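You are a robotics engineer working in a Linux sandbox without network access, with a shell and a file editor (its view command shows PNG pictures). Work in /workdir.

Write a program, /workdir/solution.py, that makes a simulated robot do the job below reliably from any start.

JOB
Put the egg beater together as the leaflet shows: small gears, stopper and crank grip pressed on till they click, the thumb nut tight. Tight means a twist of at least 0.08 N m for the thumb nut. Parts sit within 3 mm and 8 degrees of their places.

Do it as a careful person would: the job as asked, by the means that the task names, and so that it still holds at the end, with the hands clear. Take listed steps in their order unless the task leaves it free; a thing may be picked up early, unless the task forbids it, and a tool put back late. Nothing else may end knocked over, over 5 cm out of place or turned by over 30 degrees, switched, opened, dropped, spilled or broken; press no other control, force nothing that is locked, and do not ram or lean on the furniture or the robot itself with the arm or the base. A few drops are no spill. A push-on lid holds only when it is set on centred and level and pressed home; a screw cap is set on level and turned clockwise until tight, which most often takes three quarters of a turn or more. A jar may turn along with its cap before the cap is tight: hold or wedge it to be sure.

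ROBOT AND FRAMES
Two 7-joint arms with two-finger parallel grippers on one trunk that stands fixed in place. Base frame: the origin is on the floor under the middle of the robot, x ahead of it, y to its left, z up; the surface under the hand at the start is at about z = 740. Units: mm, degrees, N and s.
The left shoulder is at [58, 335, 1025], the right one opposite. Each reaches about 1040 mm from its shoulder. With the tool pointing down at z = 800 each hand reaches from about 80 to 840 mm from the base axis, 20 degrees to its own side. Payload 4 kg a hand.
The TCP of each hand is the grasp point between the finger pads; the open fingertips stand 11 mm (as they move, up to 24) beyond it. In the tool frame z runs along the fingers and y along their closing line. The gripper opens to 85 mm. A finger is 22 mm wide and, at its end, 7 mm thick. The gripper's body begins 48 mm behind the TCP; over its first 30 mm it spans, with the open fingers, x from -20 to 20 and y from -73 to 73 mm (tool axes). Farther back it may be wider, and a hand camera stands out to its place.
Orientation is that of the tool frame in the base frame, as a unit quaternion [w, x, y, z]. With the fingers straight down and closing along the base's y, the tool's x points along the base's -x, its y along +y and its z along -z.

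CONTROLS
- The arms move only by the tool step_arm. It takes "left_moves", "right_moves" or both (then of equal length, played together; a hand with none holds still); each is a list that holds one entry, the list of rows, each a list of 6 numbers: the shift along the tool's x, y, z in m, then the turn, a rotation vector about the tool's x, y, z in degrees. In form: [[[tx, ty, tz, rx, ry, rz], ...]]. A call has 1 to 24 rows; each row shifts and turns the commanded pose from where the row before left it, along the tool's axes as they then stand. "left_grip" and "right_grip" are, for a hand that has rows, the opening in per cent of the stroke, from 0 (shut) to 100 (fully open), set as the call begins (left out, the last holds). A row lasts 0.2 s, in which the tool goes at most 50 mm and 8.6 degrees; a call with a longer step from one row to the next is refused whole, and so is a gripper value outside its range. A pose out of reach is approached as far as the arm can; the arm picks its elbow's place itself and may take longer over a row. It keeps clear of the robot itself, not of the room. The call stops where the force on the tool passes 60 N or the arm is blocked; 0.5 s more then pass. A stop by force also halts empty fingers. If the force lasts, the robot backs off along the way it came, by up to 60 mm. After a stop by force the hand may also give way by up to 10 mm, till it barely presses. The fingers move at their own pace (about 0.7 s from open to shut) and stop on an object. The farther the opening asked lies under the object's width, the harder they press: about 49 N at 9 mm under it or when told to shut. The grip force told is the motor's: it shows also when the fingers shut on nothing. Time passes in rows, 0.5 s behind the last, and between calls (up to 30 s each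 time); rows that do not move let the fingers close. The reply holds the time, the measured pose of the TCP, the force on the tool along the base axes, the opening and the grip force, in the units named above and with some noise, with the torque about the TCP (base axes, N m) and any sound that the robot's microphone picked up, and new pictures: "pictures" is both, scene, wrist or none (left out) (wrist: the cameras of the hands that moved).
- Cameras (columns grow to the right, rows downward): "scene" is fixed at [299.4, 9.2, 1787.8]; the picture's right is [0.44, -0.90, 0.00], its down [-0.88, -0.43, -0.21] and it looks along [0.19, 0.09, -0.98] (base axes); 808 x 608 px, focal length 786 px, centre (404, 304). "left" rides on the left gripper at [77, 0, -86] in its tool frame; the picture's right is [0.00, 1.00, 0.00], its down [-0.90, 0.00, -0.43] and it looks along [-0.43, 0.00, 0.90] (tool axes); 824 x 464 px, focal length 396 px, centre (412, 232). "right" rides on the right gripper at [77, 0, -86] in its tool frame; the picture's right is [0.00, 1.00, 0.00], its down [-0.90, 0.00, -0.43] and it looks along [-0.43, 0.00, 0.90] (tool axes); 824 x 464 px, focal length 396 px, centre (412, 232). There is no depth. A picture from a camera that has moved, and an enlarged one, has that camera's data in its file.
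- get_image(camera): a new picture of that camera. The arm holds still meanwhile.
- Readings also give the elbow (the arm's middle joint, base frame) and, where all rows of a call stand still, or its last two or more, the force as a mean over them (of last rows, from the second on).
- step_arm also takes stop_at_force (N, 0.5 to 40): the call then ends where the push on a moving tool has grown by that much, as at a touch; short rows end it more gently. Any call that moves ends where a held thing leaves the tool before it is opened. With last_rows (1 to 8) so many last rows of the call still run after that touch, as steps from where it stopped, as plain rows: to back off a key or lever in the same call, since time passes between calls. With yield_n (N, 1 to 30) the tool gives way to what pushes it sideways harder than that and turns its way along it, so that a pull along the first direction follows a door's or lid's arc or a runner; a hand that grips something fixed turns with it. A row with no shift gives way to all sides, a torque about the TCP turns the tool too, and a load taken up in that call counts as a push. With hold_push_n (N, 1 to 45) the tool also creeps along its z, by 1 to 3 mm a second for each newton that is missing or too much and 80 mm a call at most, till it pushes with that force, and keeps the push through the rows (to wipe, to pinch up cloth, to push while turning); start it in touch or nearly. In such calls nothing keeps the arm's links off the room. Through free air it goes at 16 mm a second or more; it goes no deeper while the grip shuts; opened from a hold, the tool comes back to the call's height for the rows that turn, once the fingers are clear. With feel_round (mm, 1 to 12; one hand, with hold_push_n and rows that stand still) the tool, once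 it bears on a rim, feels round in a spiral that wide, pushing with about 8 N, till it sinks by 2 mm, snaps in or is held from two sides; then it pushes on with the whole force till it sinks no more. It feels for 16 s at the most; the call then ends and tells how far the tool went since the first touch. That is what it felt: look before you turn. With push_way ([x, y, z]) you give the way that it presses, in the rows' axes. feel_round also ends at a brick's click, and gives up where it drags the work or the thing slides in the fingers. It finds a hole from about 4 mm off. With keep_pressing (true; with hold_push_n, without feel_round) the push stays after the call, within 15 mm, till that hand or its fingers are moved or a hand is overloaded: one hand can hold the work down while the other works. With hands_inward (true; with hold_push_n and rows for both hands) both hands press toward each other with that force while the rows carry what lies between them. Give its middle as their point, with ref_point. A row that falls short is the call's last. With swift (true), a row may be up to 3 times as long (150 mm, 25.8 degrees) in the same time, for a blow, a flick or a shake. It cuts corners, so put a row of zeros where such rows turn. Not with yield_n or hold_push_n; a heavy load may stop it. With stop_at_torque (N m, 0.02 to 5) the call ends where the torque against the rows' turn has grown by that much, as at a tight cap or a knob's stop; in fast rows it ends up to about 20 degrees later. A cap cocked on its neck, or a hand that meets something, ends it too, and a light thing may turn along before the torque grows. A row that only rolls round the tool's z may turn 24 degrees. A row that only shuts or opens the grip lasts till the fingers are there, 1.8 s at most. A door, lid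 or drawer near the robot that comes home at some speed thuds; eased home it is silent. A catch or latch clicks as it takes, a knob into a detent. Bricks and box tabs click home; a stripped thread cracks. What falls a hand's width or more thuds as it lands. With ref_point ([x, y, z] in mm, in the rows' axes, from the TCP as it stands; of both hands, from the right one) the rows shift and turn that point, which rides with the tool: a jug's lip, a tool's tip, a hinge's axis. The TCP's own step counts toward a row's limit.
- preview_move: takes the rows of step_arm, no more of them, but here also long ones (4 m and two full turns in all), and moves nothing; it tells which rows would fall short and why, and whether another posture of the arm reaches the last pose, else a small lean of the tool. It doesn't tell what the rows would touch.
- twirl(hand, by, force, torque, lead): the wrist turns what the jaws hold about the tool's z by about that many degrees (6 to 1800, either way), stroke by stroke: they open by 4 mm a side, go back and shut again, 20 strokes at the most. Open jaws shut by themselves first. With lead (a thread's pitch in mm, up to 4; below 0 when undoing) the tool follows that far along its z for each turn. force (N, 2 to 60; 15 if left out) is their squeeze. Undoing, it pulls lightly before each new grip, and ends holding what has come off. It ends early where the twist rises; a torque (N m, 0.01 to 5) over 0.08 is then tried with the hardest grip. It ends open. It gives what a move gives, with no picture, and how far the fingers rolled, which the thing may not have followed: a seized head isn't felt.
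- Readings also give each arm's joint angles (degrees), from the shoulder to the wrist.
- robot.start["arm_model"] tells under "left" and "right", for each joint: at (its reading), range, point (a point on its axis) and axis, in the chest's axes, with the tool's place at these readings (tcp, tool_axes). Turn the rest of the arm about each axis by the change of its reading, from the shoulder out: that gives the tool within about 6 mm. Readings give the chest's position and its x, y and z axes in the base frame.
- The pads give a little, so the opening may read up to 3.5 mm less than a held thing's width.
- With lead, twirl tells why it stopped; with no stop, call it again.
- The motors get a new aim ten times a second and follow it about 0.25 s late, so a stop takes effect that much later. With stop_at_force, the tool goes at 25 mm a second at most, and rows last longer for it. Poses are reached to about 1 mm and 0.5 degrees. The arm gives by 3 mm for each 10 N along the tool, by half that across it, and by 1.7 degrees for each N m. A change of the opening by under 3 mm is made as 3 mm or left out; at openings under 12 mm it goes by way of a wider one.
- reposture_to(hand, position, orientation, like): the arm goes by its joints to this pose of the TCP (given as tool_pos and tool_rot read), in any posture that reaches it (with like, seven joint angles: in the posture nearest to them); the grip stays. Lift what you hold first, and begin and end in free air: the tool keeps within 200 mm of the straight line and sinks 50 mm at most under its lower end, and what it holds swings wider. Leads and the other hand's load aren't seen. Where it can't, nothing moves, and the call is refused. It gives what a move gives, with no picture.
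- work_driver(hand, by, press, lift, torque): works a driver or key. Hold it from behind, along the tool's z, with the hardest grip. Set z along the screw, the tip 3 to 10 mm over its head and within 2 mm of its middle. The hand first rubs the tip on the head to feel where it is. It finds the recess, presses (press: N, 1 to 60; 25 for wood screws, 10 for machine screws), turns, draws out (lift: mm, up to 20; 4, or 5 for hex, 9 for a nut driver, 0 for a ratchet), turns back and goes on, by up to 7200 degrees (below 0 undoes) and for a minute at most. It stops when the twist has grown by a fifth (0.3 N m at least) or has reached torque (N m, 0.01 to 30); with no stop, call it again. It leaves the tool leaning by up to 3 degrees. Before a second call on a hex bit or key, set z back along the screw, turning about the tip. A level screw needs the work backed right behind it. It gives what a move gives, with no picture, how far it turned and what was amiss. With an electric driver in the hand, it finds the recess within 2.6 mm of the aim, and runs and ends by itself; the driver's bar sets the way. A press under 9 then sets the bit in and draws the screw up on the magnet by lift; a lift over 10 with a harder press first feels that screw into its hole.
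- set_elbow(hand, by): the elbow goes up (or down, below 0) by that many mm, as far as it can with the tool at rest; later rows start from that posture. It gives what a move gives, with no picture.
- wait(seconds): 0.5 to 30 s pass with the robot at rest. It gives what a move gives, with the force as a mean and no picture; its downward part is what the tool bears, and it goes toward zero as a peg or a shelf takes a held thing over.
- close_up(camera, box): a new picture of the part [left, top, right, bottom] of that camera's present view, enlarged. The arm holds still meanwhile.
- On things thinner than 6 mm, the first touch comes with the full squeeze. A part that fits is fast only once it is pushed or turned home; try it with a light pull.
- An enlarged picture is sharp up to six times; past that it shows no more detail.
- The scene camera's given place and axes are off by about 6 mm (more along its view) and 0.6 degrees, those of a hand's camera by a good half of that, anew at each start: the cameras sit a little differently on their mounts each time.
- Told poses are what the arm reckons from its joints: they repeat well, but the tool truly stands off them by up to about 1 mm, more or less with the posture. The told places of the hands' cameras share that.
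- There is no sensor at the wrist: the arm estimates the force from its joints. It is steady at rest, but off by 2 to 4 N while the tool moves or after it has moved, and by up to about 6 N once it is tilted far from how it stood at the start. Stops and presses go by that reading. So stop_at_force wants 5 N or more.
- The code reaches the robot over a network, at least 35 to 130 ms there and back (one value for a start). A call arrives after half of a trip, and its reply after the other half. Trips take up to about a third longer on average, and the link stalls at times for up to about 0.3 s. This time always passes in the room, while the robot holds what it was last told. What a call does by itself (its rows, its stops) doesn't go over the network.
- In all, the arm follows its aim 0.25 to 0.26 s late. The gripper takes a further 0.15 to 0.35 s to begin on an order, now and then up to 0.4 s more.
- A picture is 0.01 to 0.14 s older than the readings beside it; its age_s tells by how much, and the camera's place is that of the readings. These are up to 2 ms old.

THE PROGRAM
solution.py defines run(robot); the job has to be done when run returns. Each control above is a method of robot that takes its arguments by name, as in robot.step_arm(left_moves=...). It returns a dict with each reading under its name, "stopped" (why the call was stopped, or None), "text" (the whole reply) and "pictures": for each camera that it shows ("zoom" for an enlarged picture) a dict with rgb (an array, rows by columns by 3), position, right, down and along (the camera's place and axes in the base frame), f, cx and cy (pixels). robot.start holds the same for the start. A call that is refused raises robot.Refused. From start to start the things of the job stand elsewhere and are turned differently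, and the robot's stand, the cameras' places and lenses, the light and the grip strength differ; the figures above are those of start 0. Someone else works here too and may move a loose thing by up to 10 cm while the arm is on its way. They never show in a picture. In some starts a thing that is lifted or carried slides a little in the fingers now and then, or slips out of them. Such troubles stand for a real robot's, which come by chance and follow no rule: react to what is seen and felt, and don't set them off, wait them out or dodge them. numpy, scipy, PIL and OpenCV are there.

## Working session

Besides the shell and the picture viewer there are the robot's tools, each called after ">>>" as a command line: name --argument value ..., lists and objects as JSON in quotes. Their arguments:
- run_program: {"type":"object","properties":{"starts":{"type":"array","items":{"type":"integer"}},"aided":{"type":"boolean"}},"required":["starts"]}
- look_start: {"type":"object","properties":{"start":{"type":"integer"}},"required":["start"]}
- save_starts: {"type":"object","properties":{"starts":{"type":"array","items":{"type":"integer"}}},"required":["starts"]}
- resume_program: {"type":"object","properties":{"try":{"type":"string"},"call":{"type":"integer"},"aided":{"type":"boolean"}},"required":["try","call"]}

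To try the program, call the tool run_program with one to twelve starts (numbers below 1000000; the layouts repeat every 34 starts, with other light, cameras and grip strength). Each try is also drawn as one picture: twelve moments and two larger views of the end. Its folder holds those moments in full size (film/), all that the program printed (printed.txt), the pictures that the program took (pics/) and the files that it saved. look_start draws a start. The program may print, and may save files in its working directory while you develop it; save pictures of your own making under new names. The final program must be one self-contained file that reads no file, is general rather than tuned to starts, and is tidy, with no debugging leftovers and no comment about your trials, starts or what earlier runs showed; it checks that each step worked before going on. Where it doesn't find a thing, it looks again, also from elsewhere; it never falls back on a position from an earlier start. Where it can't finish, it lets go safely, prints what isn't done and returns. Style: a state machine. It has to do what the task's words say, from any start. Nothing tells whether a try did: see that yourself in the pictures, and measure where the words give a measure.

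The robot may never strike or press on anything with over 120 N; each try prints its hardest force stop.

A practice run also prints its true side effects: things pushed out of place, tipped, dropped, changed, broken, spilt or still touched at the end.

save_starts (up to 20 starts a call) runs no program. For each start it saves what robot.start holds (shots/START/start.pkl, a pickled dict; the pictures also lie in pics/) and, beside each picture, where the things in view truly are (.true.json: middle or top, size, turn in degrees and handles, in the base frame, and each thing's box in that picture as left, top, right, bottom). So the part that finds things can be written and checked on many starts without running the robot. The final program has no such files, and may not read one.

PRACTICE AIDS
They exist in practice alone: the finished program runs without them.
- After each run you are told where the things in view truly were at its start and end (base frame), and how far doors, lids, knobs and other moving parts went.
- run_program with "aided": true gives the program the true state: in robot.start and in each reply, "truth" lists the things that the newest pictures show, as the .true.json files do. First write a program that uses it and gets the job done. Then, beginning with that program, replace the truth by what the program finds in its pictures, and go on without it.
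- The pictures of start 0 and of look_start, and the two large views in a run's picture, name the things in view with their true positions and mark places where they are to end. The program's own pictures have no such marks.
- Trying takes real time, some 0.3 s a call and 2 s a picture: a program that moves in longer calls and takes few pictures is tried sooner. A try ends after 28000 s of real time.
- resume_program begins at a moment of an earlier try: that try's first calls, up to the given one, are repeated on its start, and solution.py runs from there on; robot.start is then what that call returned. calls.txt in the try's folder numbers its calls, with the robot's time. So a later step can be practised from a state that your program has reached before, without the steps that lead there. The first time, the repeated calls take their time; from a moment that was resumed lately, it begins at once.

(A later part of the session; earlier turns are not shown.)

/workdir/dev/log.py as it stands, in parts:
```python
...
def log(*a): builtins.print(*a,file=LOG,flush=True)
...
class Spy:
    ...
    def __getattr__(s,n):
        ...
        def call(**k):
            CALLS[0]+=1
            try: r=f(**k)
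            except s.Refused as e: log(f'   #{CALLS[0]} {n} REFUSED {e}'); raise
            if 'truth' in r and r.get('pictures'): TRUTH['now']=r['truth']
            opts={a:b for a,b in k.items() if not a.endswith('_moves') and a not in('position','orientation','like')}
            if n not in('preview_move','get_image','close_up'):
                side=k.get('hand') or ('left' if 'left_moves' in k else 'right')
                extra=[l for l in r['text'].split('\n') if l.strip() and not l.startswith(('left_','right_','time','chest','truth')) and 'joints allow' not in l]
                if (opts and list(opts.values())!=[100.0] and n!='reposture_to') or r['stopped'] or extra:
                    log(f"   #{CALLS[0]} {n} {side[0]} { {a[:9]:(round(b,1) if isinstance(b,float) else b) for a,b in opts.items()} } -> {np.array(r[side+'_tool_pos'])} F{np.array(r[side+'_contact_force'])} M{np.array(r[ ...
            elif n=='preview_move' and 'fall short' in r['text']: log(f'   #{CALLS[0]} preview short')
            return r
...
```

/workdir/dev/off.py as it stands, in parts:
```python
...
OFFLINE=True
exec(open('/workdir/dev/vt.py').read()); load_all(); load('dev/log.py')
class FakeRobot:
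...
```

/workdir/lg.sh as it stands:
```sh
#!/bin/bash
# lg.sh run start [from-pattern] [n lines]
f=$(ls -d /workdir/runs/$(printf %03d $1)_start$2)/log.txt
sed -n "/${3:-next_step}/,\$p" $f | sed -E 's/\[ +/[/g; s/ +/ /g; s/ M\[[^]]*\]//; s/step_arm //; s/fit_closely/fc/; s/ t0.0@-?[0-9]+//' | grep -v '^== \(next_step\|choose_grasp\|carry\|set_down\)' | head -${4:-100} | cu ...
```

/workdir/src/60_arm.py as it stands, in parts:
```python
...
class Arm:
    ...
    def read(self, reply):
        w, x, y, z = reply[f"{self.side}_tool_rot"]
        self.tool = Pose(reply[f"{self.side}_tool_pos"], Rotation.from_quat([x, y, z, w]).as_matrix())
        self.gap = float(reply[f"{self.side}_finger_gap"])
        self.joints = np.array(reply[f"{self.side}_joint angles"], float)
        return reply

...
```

>>> run_program --starts '[3,8]' --aided true

```text
start 3: the program ran to its end; ended at 590 s after 352 calls; force stops 0; side effects: none; picture: runs/016_start3/film.png
truly, at the start (base frame, mm): beater tub middle [540.0, -92.0, 788.0], turned -90.0 degrees; gear deck middle [615.0, 192.0, 774.0], turned -81.0 degrees; whisk head middle [475.0, -259.0, 767.0], turned 80.0 degrees; whisk head middle [354.0, -224.0, 767.0], turned -174.0 degrees; crank wheel middle [469.0, 234.0, 764.0], turned 16.0 degrees; steel collar middle [372.0, 82.0, 751.0], turned 147.0 degrees; small gear middle [636.0, -53.0, 754.0], turned -49.0 degrees; small gear middle [494.0, -387.0, 754.0], turned 97.0 degrees; thumb nut middle [351.0, -145.0, 756.0], turned 98.0 degrees; crank grip middle [508.0, 36.0, 758.0], turned 74.0 degrees; filler stopper middle [636.0, -118.0, 757.0], turned -156.0 degrees; whisk stand middle [608.0, -328.0, 782.0], turned -90.0 degrees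; egg beater board middle [510.0, -92.0, 744.0], turned -90.0 degrees; red napkin middle [556.0, -572.0, 756.0], its own corners [[517.0, -600.0, 741.0], [461.0, -535.0, 741.0], [537.0, -476.0, 750.0], [666.0, -662.0, 741.0]], 27% lying open; egg beater leaflet middle [811.0, -31.0, 873.0], turned -90.0 degrees
truly, at the end (base frame, mm): beater tub middle [542.0, -93.0, 788.0], turned -102.0 degrees; gear deck middle [543.0, -93.0, 848.0], turned 78.0 degrees; whisk head middle [535.0, -135.0, 810.0], turned -135.0 degrees; whisk head middle [552.0, -49.0, 810.0], turned 73.0 degrees; crank wheel middle [331.0, -217.0, 750.0], turned -167.0 degrees; steel collar middle [506.0, -90.0, 836.0], turned -153.0 degrees; small gear middle [535.0, -135.0, 843.0], turned -107.0 degrees; small gear middle [552.0, -49.0, 843.0], turned -175.0 degrees; thumb nut middle [324.0, -149.0, 752.0], turned 107.0 degrees; crank grip middle [508.0, 36.0, 758.0], turned 74.0 degrees; filler stopper middle [585.0, -22.0, 842.0], turned -143.0 degrees; egg beater board middle [510.0, -92.0, 744.0], turned -90.0 degrees; whisk stand middle [609.0, -328.0, 782.0], turned -90.0 degrees; egg carrier middle [575.0, 575.0, 770.0], turned -90.0 degrees; egg carrier middle [575.0, 765.0, 770.0], turned -90.0 degrees
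)
         ~~~~~~~~~~~~~~~~~~~~~~~~^^
  File "solution.py", line 1732, in run
    state = state()
  File "solution.py", line 2012, in g
    return f(self,*a)
  File "solution.py", line 1793, in locate
    raise Trouble("the part is not where it was")
<run_path>.Trouble: the part is not where it was

start 8: the program ran to its end; ended at 759 s after 423 calls; force stops 0; side effects: none; picture: runs/016_start8/film.png
truly, at the start (base frame, mm): beater tub middle [606.0, 165.0, 788.0], turned 164.0 degrees; gear deck middle [601.0, 375.0, 774.0], turned 8.0 degrees; whisk head middle [428.0, -55.0, 767.0], turned 43.0 degrees; whisk head middle [465.0, -179.0, 767.0], turned 66.0 degrees; crank wheel middle [392.0, 311.0, 764.0], turned -18.0 degrees; steel collar middle [473.0, 167.0, 751.0], turned -115.0 degrees; small gear middle [352.0, -228.0, 754.0], turned -36.0 degrees; small gear middle [624.0, 35.0, 754.0], turned -126.0 degrees; thumb nut middle [665.0, -16.0, 756.0], turned -85.0 degrees; crank grip middle [575.0, -69.0, 758.0], turned 175.0 degrees; filler stopper middle [541.0, -128.0, 757.0], turned 81.0 degrees; egg beater board middle [509.0, 48.0, 744.0], turned -90.0 degrees; whisk stand middle [609.0, -187.0, 782.0], turned -90.0 degrees
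truly, at the end (base frame, mm): beater tub middle [608.0, 164.0, 788.0], turned 164.0 degrees; gear deck middle [607.0, 160.0, 852.0], turned 165.0 degrees; whisk head middle [566.0, 170.0, 813.0], turned 152.0 degrees; whisk head middle [649.0, 146.0, 813.0], turned -157.0 degrees; crank wheel middle [590.0, 165.0, 858.0], turned 165.0 degrees; steel collar middle [608.0, 160.0, 864.0], turned 16.0 degrees; small gear middle [566.0, 172.0, 847.0], turned 118.0 degrees; small gear middle [650.0, 148.0, 847.0], turned 1.0 degrees; thumb nut middle [608.0, 161.0, 882.0], turned 88.0 degrees; crank grip middle [552.0, 176.0, 877.0], turned 93.0 degrees; filler stopper middle [551.0, 216.0, 838.0], turned -159.0 degrees; red napkin middle [556.0, -522.0, 756.0], its own corners [[517.0, -550.0, 741.0], [461.0, -485.0, 741.0], [537.0, -426.0, 750.0], [666.0, -612.0, 741.0]], 27% lying open; egg bread half middle [380.0, -715.0, 748.0], turned -86.0 degrees; egg bread half middle [468.0, -715.0, 748.0], turned -93.0 degrees; egg carrier middle [575.0, 625.0, 770.0], turned -90.0 degrees; egg bread half middle [556.0, -715.0, 748.0], turned -88.0 degrees
```

```bash
cd /workdir && ./lg.sh 16 8 '== sight_tub\|== pick' 200 330 | grep -v "_gri.*g0.[0-9]\|preview short\|== locate\|== align\|'stop_at_f': 10"
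```

```text
== pick @87 t183 deck on the tub left cost 0.0 lean 0 w14 relay False way [0. 0. 1.] tool-tilt 0
 fc deck v26 f3 [601.13 374.6 759.02] y8.1 d[0.4 -0.23 0.02] a0.0 ok 0.88
 #93 l {'left_grip': 0.0} -> [600.5 375.3 791.2] F[-1.2 -1.7 3.8] gap 14.0 g40.7 
 fc deck v27 f6 [607.75 163.62 849.29] t0.5@53 y164.9 d[0.41 -0.29 -0.23] a0.5 ok 0.92
 height 10.19
 #100 l {'stop_at_f': 7.0} -> [605.8 165.6 865.2] F[-1.4 -1. 2.9] gap 14.0 g40.2 stopped in row 11 (left hand): the force on the tool changed by as much as was asked; the commanded pose now lies on the row's line, as far along as the tool got stopped in row 11 (left hand): the force on the tool changed by as much as was asked; t
 height -0.21
== check @102 t209 deck on the tub 
 fc deck v28,29 f4 [605.66 165.35 833.12] y164.8 d[-0.22 0.18 0.12] a0.2 ok 0.93
 recognise whisk v30,31 0.81 [439.52 -75.59 771.27] t79.2@-58 y25.1
== pick @116 t226 first whisk in its hole right cost 2.7 lean -30 w8 relay False way [0. 0. 1.] tool-tilt 49
 fc whisk v32 f3 [439.53 -75.52 771.27] t79.2@-58 y25.3 d[0.01 0.07 0. ] a0.9 ok 0.78
 #124 r {'right_gri': 0.0} -> [456.3 -101. 782.4] F[2.5 -1.1 0.5] gap 8.1 g40.9 
 fc deck v33 f4 [604. 164.57 832.88] y164.5 d[-1.67 -0.77 -0.23] a0.3 ok 0.83
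 fc whisk v34 f6 [562.51 176.4 903.4 ] t1.6@-101 y74.2 d[-1.24 -1.1 -0.68] a1.9 ok 0.69
 height 64.30
 #131 r {'stop_at_f': 7.0} -> [558. 176.6 877.8] F[1.8 -1.3 1.2] gap 8.1 g40.7 
 #132 r {'stop_at_f': 7.0} -> [557.4 178. 866.1] F[1.4 -2.9 6.1] gap 8.1 g40.8 
 height 0.51
== check @134 t256 first whisk in its hole 
 fc whisk v35,36 f4 [563.03 178.37 833.74] y76.3 d[1.43 2.02 0.85] a2.1 ok 0.65
 recognise whisk v37,38 0.84 [483.07 -192.78 772.06] t79.8@-35 y42.7
== pick @153 t280 second whisk in its hole right cost 3.5 lean -50 w8 relay False way [0. 0. 1.] tool-tilt 31
 fc whisk v39 f3 [483.42 -192.6 772.07] t79.8@-35 y42.7 d[0.36 0.19 0. ] a0.0 ok 0.81
 #159 r {'right_gri': 0.0} -> [504.4 -209.1 787.8] F[1.3 -2.3 2.1] gap 8.1 g40.7 
 fc deck v40 f4 [604.08 164.63 832.81] y164.6 d[0.09 0.06 -0.07] a0.1 ok 0.87
 fc whisk v41 f6 [645.68 152.42 902.76] t0.4@6 y107.0 d[-0.03 -1.16 -1.09] a2.6 ok 0.79
 height 63.89
 #167 r {'stop_at_f': 7.0} -> [644.6 143.3 875.2] F[2.1 -1.7 0.5] gap 8.1 g40.6 
 #168 r {'stop_at_f': 7.0} -> [643.5 144.3 862.9] F[2.6 -3. 2.4] gap 8.1 g41.0 
 height 0.02
== check @170 t311 second whisk in its hole 
 fc whisk v42,43 f4 [647.69 153.9 833.56] y109.4 d[1.18 0.95 0.75] a2.4 ok 0.61
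 recognise small gear v44,45 0.97 [351.83 -228.64 748.1 ] y24.2
== pick @188 t335 first small gear pressed on left cost 0.1 lean 0 w31 relay False way [0. 0. 1.] tool-tilt 0
 fc small gear v46 f3 [353.49 -228.67 748.17] y24.4 d[1.66 -0.03 0.07] a0.2 ok 0.97
 #197 l {'left_grip': 0.0} -> [353.2 -229.9 774.4] F[-1.3 -1.4 2.4] gap 26.7 g40.8 
 fc deck v47 f4 [605.85 165.32 833.1 ] y164.8 d[1.77 0.69 0.28] a0.2 ok 0.87
 fc small gear v48 f6 [564.2 177.96 859.97] t0.2@-175 y179.2 d[0.51 -0.1 -0.2 ] a0.3 ok 0.93
 fc whisk v48 f3 [563.02 178.44 833.95] y76.6 d[-1.79 -0.46 0. ] a0.0 ok 0.83
 height 14.43
 #205 l {'stop_at_f': 7.0} -> [563.9 178.2 864.8] F[-1.4 -0.9 6.1] gap 26.7 g40.8 
 height 0.43
== press @207 t372 first small gear pressed on 
 #209 l {'left_grip': 0.0} -> [563.7 178.7 898.9] F[-1.3 1.3 2.4] gap 0.0 g32.7 
 #210 l {'stop_at_f': 6.0} -> [563.7 178.3 874.9] F[-0.2 -0.1 4.1] gap 0.0 g30.5 
 #211 l {'hold_push': 45.0} -> [564.6 177.9 873.2] F[-10.5 2.7 45.3] gap 0.0 g30.9 heard: snap
== check @212 t390 first small gear pressed on 
 fc small gear v49,50 f4 [564.38 177.9 837.58] y179.6 d[1.36 -0.54 -0.37] a0.2 ok 0.97
 recognise small gear v51,52 0.96 [624.9 35.11 749.17] y24.4
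== pick @224 t402 second small gear pressed on left cost 0.3 lean 0 w31 relay False way [0. 0. 1.] tool-tilt 0
 fc small gear v53 f3 [625.09 34.31 749.14] y24.5 d[0.2 -0.8 -0.03] a0.1 ok 0.98
 #232 l {'left_grip': 0.0} -> [625.5 33.5 775.9] F[-1.1 -1.4 1.1] gap 25.9 g40.9 
 fc deck v54 f4 [606.07 165.02 833.79] y164.8 d[0.22 -0.31 0.7 ] a0.0 ok 0.72
 fc small gear v55 f6 [648.35 154.28 858.51] t0.2@-22 y149.8 d[-1.35 -0.67 -0.84] a0.1 ok 0.97
 fc whisk v55 f3 [646.79 153.93 834.54] y108.7 d[-2.92 -0.5 0. ] a0.9 ok 0.62
 height 14.66
 #239 l {'stop_at_f': 7.0} -> [648.7 154.3 866.2] F[-1.4 -0.2 7.4] gap 25.9 g40.4 
 height 0.06
== press @241 t437 second small gear pressed on 
 #243 l {'left_grip': 0.0} -> [646.6 153.6 900.2] F[-0.7 -0.2 3.1] gap 0.0 g24.7 
 #244 l {'stop_at_f': 6.0} -> [647.1 153.5 874.9] F[-1.5 0.1 5.3] gap 0.0 g31.0 
 #245 l {'hold_push': 45.0} -> [648.9 152.6 873.2] F[-11.6 3. 44.1] gap 0.0 g30.9 heard: snap
== check @246 t454 second small gear pressed on 
 fc small gear v56,57 f4 [648.68 153.33 837.47] y149.9 d[1.89 -0.6 -1.07] a0.1 ok 0.98
 recognise stopper v58,59 0.93 [540.03 -128.12 747.37] y-0.3
== pick @261 t472 stopper pressed in left cost 0.4 lean 10 w24 relay False way [0. 0. 1.] tool-tilt 10
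 fc stopper v60 f3 [541.49 -127.42 747.34] y-0.3 d[1.47 0.7 -0.03] a0.0 ok 1.00
 #269 l {'left_grip': 0.0} -> [540.5 -127.2 779.9] F[0.3 -0.1 2.2] gap 22.7 g40.8 
 fc deck v61 f4 [606.52 165.65 833.68] y164.7 d[0.45 0.64 -0.12] a0.1 ok 0.67
 fc stopper v62 f6 [549.1 219.54 841.64] t2.5@109 y119.7 d[-0.17 -2.08 -0.61] a2.7 ok 0.89
 height 7.55
 #276 l {'stop_at_f': 7.0} -> [551. 221.4 861.6] F[-0.8 -0.1 6.8] gap 24.0 g40.6 
 height -0.25
== press @278 t500 stopper pressed in 
 #280 l {'left_grip': 0.0} -> [551.1 223.3 896. ] F[-1.1 -0.7 2.5] gap 0.0 g33.1 
 #281 l {'stop_at_f': 6.0} -> [550.8 222.9 871.2] F[-2.2 1.2 2.9] gap 0.0 g31.1 stopped in row 18 (left hand): the force on the tool changed by as much as was asked; the commanded pose now lies on the row's line, as far along as the tool got stopped in row 18 (left hand): the force on the tool changed by as much as was asked; th
 #282 l {'hold_push': 45.0} -> [551.6 222.5 870. ] F[-12.8 3.9 44.6] gap 0.0 g30.8 heard: snap
== check @283 t518 stopper pressed in 
 fc stopper v63,64 f4 [551.6 222.45 828.67] y123.7 d[1.04 -0.03 -0. ] a3.9 ok 0.73
 recognise crank wheel v65,66 0.87 [374.97 316.79 748.44] y-18.2
== pick @295 t533 crank wheel on the post left cost 0.5 lean 0 w30 relay False way [0. 0. 1.] tool-tilt 0
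 fc crank wheel v67 f3 [375.08 316.23 748.45] y-18.2 d[0.11 -0.56 0.01] a0.0 ok 0.86
 #301 l {'left_grip': 0.0} -> [374.6 316.4 783.9] F[-0.9 -0.4 1.9] gap 30.0 g40.8 
 fc deck v68 f4 [607.51 165.07 833.65] y164.5 d[0.99 -0.58 -0.03] a0.2 ok 0.79
 fc crank wheel v69 f6 [608.14 166.12 885.13] t0.3@-79 y164.9 d[0.77 -0.13 -0.32] a0.4 ok 0.85
 height 40.17
 #310 l {'stop_at_f': 7.0} -> [607.4 165.1 885.5] F[-0.5 -0.7 2. ] gap 30.0 g40.9 
 #311 l {'stop_at_f': 7.0} -> [606.8 164.5 874. ] F[-1.5 -0.8 5.7] gap 30.0 g41.0 
 height 0.57
== check @313 t566 crank wheel on the post 
 fc crank wheel v70,71 f4 [607.74 163.9 837.85] y164.5 d[0.23 -1.18 0.2 ] a0.1 ok 0.82
 recognise collar v72,73 0.84 [473.72 165.72 748.35] y12.1
== pick @325 t581 collar on the post left cost 0.5 lean 0 w26 relay False way [0. 0. 1.] tool-tilt 0
 fc collar v74 f3 [473.75 166.61 748.36] y16.9 d[0.03 0.89 0.01] a4.8 ok 0.53
 #331 l {'left_grip': 0.0} -> [475.2 165.7 773.2] F[-1. 0. 3.4] gap 25.1 g40.7 
 fc deck v75 f4 [607.39 164.04 832.5 ] y164.4 d[-0.12 -1.04 -1.15] a0.1 ok 0.89
 fc collar v76 f6 [607.93 162.9 882.93] t0.3@-108 y148.9 d[0.26 -1.79 -0.72] a0.1 ok 0.82
 height 21.47
 #338 l {'stop_at_f': 7.0} -> [607.4 167.2 892.4] F[-1.4 -0.8 3.2] gap 25.1 g41.0 
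 #339 l {'stop_at_f': 7.0} -> [606.3 166.7 882.1] F[-0.5 -0.5 7.8] gap 25.1 g40.6 
 height 1.04
== check @341 t610 collar on the post 
 fc collar v77,78 f4 [607.53 164.12 858. ] y149.0 d[0.14 0.08 2.5 ] a0.1 ok 0.93
 recognise thumb nut v79,80 0.93 [664.15 -16.94 748.5 ] y0.8
== pick @355 t627 thumb nut tight left cost 0.7 lean 10 w30 relay False way [0. 0. 1.] tool-tilt 10
 fc thumb nut v81 f3 [666.05 -16.03 748.46] y6.8 d[1.9 0.91 -0.04] a6.0 ok 0.89
 #363 l {'left_grip': 0.0} -> [664.8 -15.1 776.5] F[-1.6 0.9 2.9] gap 29.7 g40.7 
 fc deck v82 f4 [607.51 164.7 832.74] y164.4 d[0.12 0.66 0.24] a0.0 ok 1.00
 fc thumb nut v83 f6 [606.71 164.65 882.35] t0.1@-29 y-26.6 d[0.24 0.2 -0.51] a3.8 ok 0.89
 height 14.11
 #370 l {'stop_at_f': 7.0} -> [606.4 165.9 900.8] F[0.4 0.1 3.8] gap 29.7 g41.0 stopped in row 9 (left hand): the force on the tool changed by as much as was asked; the commanded pose now lies on the row's line, as far along as the tool got stopped in row 9 (left hand): the force on the tool changed by as much as was asked; the 
 height 9.51
== tighten @370 t651 thumb nut tight 
 #371 twirl l {'hand': 'left', 'by': 720, 'force': 20, 'torque': 0.1, 'lead': 1.2} -> [602.3 168.8 916.1] F[-1.2 -0.8 2.8] gap 0.0 g31.0 the grip shut on nothing fingers rolled: 510.0 / strokes: 4 / stopped: the grip shut on nothing
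 height 24.87
== check @373 t734 thumb nut tight 
 fc thumb nut v84,85 f4 [607.11 161.69 874.64] y-24.2 d[-0.41 -3.01 11.9 ] a2.5 ok 0.77
 recognise crank grip v86,87 0.97 [566.93 -84.46 756.77] t85.5@64 y-24.8
== pick @387 t755 crank grip pressed on left cost 4.8 lean -50 w23 relay False way [0. 0. 1.] tool-tilt 36
 fc crank grip v88 f3 [568.02 -84.94 756.76] t85.5@64 y-24.8 d[1.09 -0.48 -0.01] a0.0 ok 0.95
 #395 l {'left_grip': 0.0} -> [589. -46.2 776. ] F[-1.7 -0.6 3.1] gap 22.4 g41.1 
 fc deck v89 f4 [606.28 161.98 834.01] y164.1 d[-1.23 -2.72 1.27] a0.3 ok 0.47
 fc crank grip v90 f6 [552.93 176.37 880.02] t0.5@158 y-154.4 d[0.81 -2.26 1.76] a3.4 ok 0.87
 fc crank wheel v89 f3 [607.26 160.87 838.21] y164.6 d[0.75 0.07 0. ] a0.4 ok 0.40
 height 17.35
 #404 l {'stop_at_f': 7.0} -> [546.6 194. 915.8] F[-1.5 -0.7 1.2] gap 22.4 g40.4 stopped in row 6 (left hand): the force on the tool changed by as much as was asked; the commanded pose now lies on the row's line, as far along as the tool got stopped in row 6 (left hand): the force on the tool changed by as much as was asked; the
 height 15.89
 #405 l {'hold_push': 12.0, 'feel_roun': 5.0, 'push_way': [np.float64(0.7628749111549409), np.float64(0.00196733700742846), np.float64(0.646543114970255)]} -> [547.8 189.9 902.8] F[-10.4 4.8 9.7] gap 22.4 g40.3 the left tool went since the first touch: [1.0, -4.0, -1.1]
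 height 2.90
== press @407 t831 crank grip pressed on 
 #409 l {'left_grip': 0.0} -> [551.7 175.9 939.5] F[0.5 -0.8 0.9] gap 0.0 g33.2 
 #410 l {'stop_at_f': 6.0} -> [551.9 175.2 918.3] F[-0.6 -0.5 2.1] gap 0.0 g33.3 stopped in row 18 (left hand): the force on the tool changed by as much as was asked; the commanded pose now lies on the row's line, as far along as the tool got stopped in row 18 (left hand): the force on the tool changed by as much as was asked; t
 #411 l {'hold_push': 45.0} -> [552.9 175. 915.7] F[-11.6 0.4 45.4] gap 0.0 g30.7 heard: snap
== check @412 t849 crank grip pressed on 
 fc crank grip v91,92 f4 [552.09 176.42 857.16] y-154.7 d[0.74 0.11 0.95] a0.3 ok 0.27
== finish @418 t855 
real 862.2018933296204
```

View /workdir/runs/016_start8/film.png

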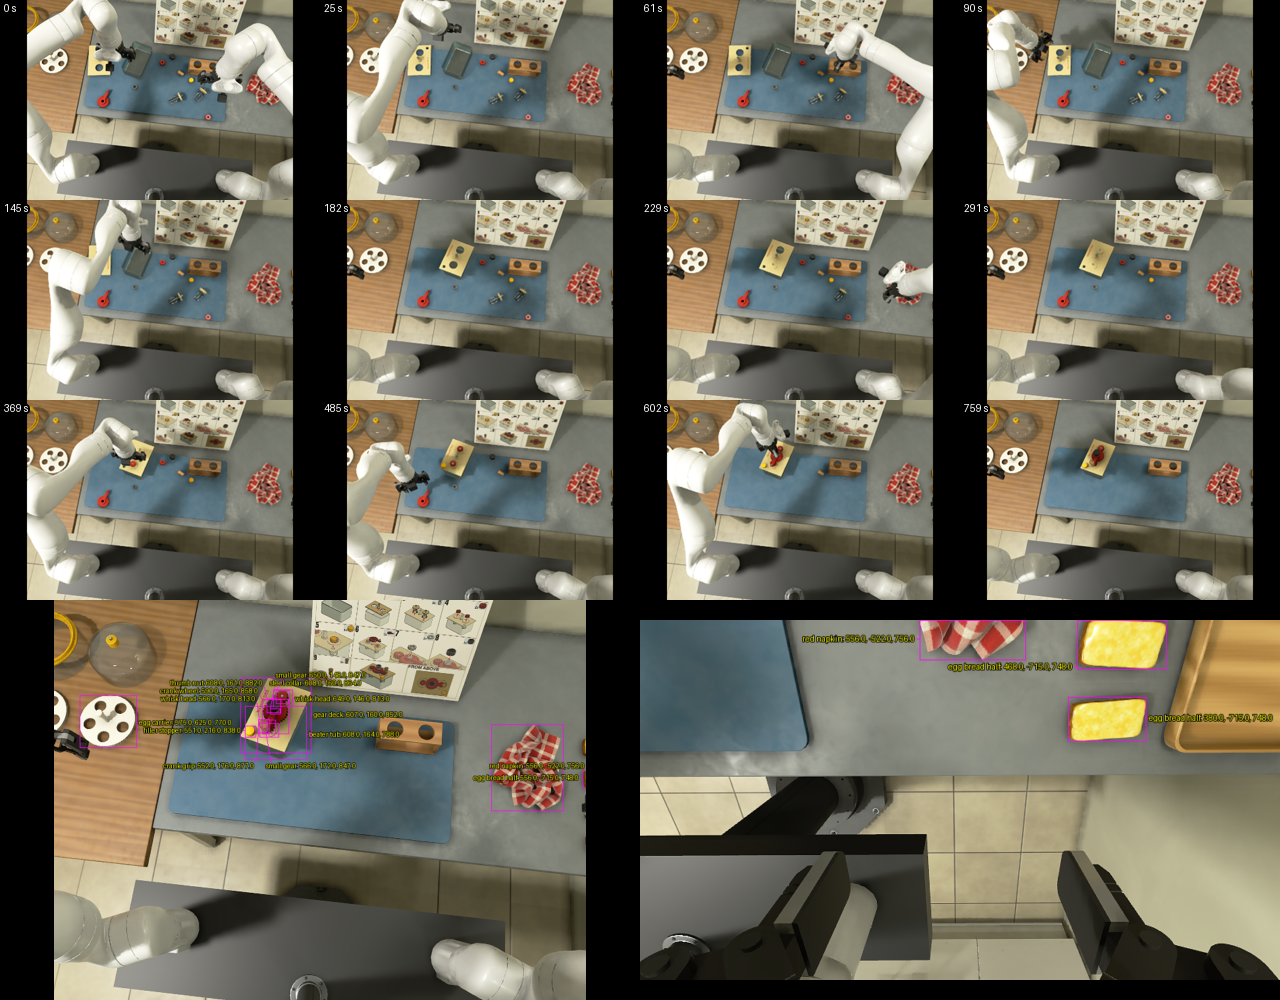

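```bash
cd /workdir && python3 - <<'E'
p='dev/log.py'; s=open(p).read()
s=s.replace("r['stopped'] or '',' / '.join(extra)[:330])","'STOP '+r['stopped'].split(': ')[-1][:70] if r['stopped'] and 'as was asked' not in r['stopped'] else 'TOUCH' if r['stopped'] else '',' / '.join(l for l in extra if not l.startswith('stopped in row'))[:330])")
s=s.replace("a not in('position','orientation','like')","a not in('position','orientation','like','push_way','hand','ref_point')")
open(p,'w').write(s)
E
./lg.sh 16 3 '== pick.*stopper' 60 250 | grep -v "_gri.*g0.[0-9]\|preview short\|== locate\|== align"
```

```text
== pick @252 t497 stopper pressed in right cost 0.1 lean 0 w24 relay False way [0. 0. 1.] tool-tilt 0
 fc stopper v60 f3 [636.69 -118.16 747.54] y0.2 d[-0.2 0.13 0.01] a0.0 ok 0.97
 #258 r {'stop_at_f': 10.0} -> [636.6 -117.3 778.6] F[0.9 0.2 0.8] gap 34.1 g0.0 
 #259 r {'right_gri': 0.0} -> [636.6 -117.4 778.6] F[1.2 -0.6 0.8] gap 22.8 g42.9 
 fc deck v61 f4 [541.71 -95.41 835.6 ] y91.4 d[-0.19 -3.01 2.68] a2.1 ok 0.26
 fc stopper v62 f6 [580.83 -26.8 840.57] t9.4@75 y14.9 d[-1.43 -2.71 -1.57] a9.4 ok 0.74
 height 8.25
 #266 r {'stop_at_f': 7.0} -> [580.7 -28.2 864.1] F[0.4 -0.8 2.7] gap 22.8 g43.0 stopped in row 9 (right hand): the force on the tool changed by as much as was asked; the commanded pose now lies on the row's line, as far along as the tool got stopped
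 height 0.88
== press @268 t521 stopper pressed in 
 #270 r {'right_gri': 0.0} -> [579.7 -25.2 896.9] F[1.6 -0.1 1.6] gap 0.0 g30.5 
 #271 r {'stop_at_f': 6.0} -> [579.8 -25.6 874.9] F[-1.1 0. 6.4] gap 0.0 g32.3 
 #272 r {'hold_push': 45.0} -> [582.2 -20.8 874.3] F[-7.2 -4.4 44.6] gap 0.0 g33.2 
== check @273 t539 stopper pressed in 
 fc stopper v63,64 f4 [584.24 -22.58 832.53] y6.8 d[4.27 2.85 1.92] a8.1 ok 0.96
 recognise crank wheel v65,66 0.86 [452.19 229.87 748.37] y16.0
== pick @287 t557 crank wheel on the post left cost 0.4 lean 0 w30 relay False way [0. 0. 1.] tool-tilt 0
 fc crank wheel v67 f3 [452.45 229.34 748.37] y16.1 d[0.25 -0.53 0. ] a0.0 ok 0.87
 #292 l {'stop_at_f': 10.0} -> [452.3 229.3 784.3] F[0.8 0.3 0.7] gap 40.1 g0.0 
 #293 l {'left_grip': 0.0} -> [452.4 229.4 784.4] F[1.6 -0.1 0.3] gap 30.0 g42.9 
 fc deck v68 f4 [532.39 -94.89 835.24] y89.5 d[-9.32 0.52 -0.36] a2.0 ok 0.25
 fc crank wheel v69 f6 [543.45 -94.47 884.49] t0.3@-173 y91.5 d[0.55 -0.21 -1.08] a0.3 ok 0.85
 height 40.85
 #300 l {'stop_at_f': 7.0} -> [532.4 -95.6 910.7] F[1.1 1. 1.7] gap 30.0 g43.3 stopped in row 5 (left hand): the force on the tool changed by as much as was asked; the commanded pose now lies on the row's line, as far along as the tool got stopped in
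 height 34.35
== check @302 t585 crank wheel on the post 
 fc crank wheel v70,71 f4 [532.01 -94.19 840.16] y90.2 d[-0.38 0.7 0.91] a0.8 ok 0.13
 recognise collar v72,73 0.82 [372.58 82.23 748.31] y0.2
== pick @318 t607 collar on the post right cost 0.5 lean 0 w26 relay False way [0. 0. 1.] tool-tilt 0
 fc collar v74 f3 [372.89 81.06 748.33] y5.0 d[0.31 -1.17 0.02] a4.8 ok 0.79
 #327 r {'stop_at_f': 10.0} -> [372.8 81.7 773.1] F[1.8 -0.5 1.3] gap 36.0 g0.0 
 #328 r {'right_gri': 0.0} -> [372.9 81.6 773.4] F[1.7 -0.6 1.6] gap 25.7 g42.8 
 fc deck v75 f4 [530.72 -95.08 835.03] y89.1 d[-1.67 -0.19 -0.22] a0.4 ok 0.19
 fc collar v76 f6 [534.42 -95.68 884.13] t0.5@13 y-172.1 d[1.96 -0.28 -0.4 ] a8.2 ok 0.82
 height 21.82
 #337 r {'stop_at_f': 7.0} -> [528.9 -94.2 899.2] F[-1.7 -1. 6.4] gap 25.7 g43.2 
 #338 r {'stop_at_f': 7.0} -> [528.2 -94.7 879.6] F[-4.3 -1.9 4.9] gap 25.2 g42.6 
 height -3.89
== check @340 t648 collar on the post 
 fc collar v77,78 f4 [530.87 -92.52 861.82] y-160.9 d[0.15 2.56 3.79] a11.3 ok 0.30
 recognise thumb nut v79,80 0.29 [347.46 -137.1 757.8 ] t63.0@-167 y4.9
Traceback (most recent call last):
 File "solution.py", line 2021, in run
 try: Assembly(Spy(robot)).run()
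```

```bash
cd /workdir && ls && wc -l src/*.py dev/*.py
```

```text
__pycache__
build.sh
dev
lay.py
lg.sh
mont.py
pics
resume.sh
runs
shots
solution.py
src
start0
v
   106 src/10_geometry.py
   194 src/20_shapes.py
   300 src/30_vision.py
   195 src/40_kit.py
    43 src/45_gripper.py
   112 src/50_world.py
   204 src/60_arm.py
   171 src/65_finding.py
    55 src/70_views.py
   112 src/72_lookout.py
   178 src/75_planning.py
    37 src/80_steps.py
   223 src/90_assembly.py
     9 dev/e1.py
    17 dev/e2.py
    26 dev/e3.py
    27 dev/e4.py
    15 dev/e5.py
    17 dev/e6.py
     7 dev/fb0.py
    58 dev/lib0.py
    93 dev/log.py
    26 dev/off.py
     4 dev/pl.py
    51 dev/shapes0.py
     9 dev/sv.py
    15 dev/t_plan.py
    59 dev/vt.py
  2363 total
```

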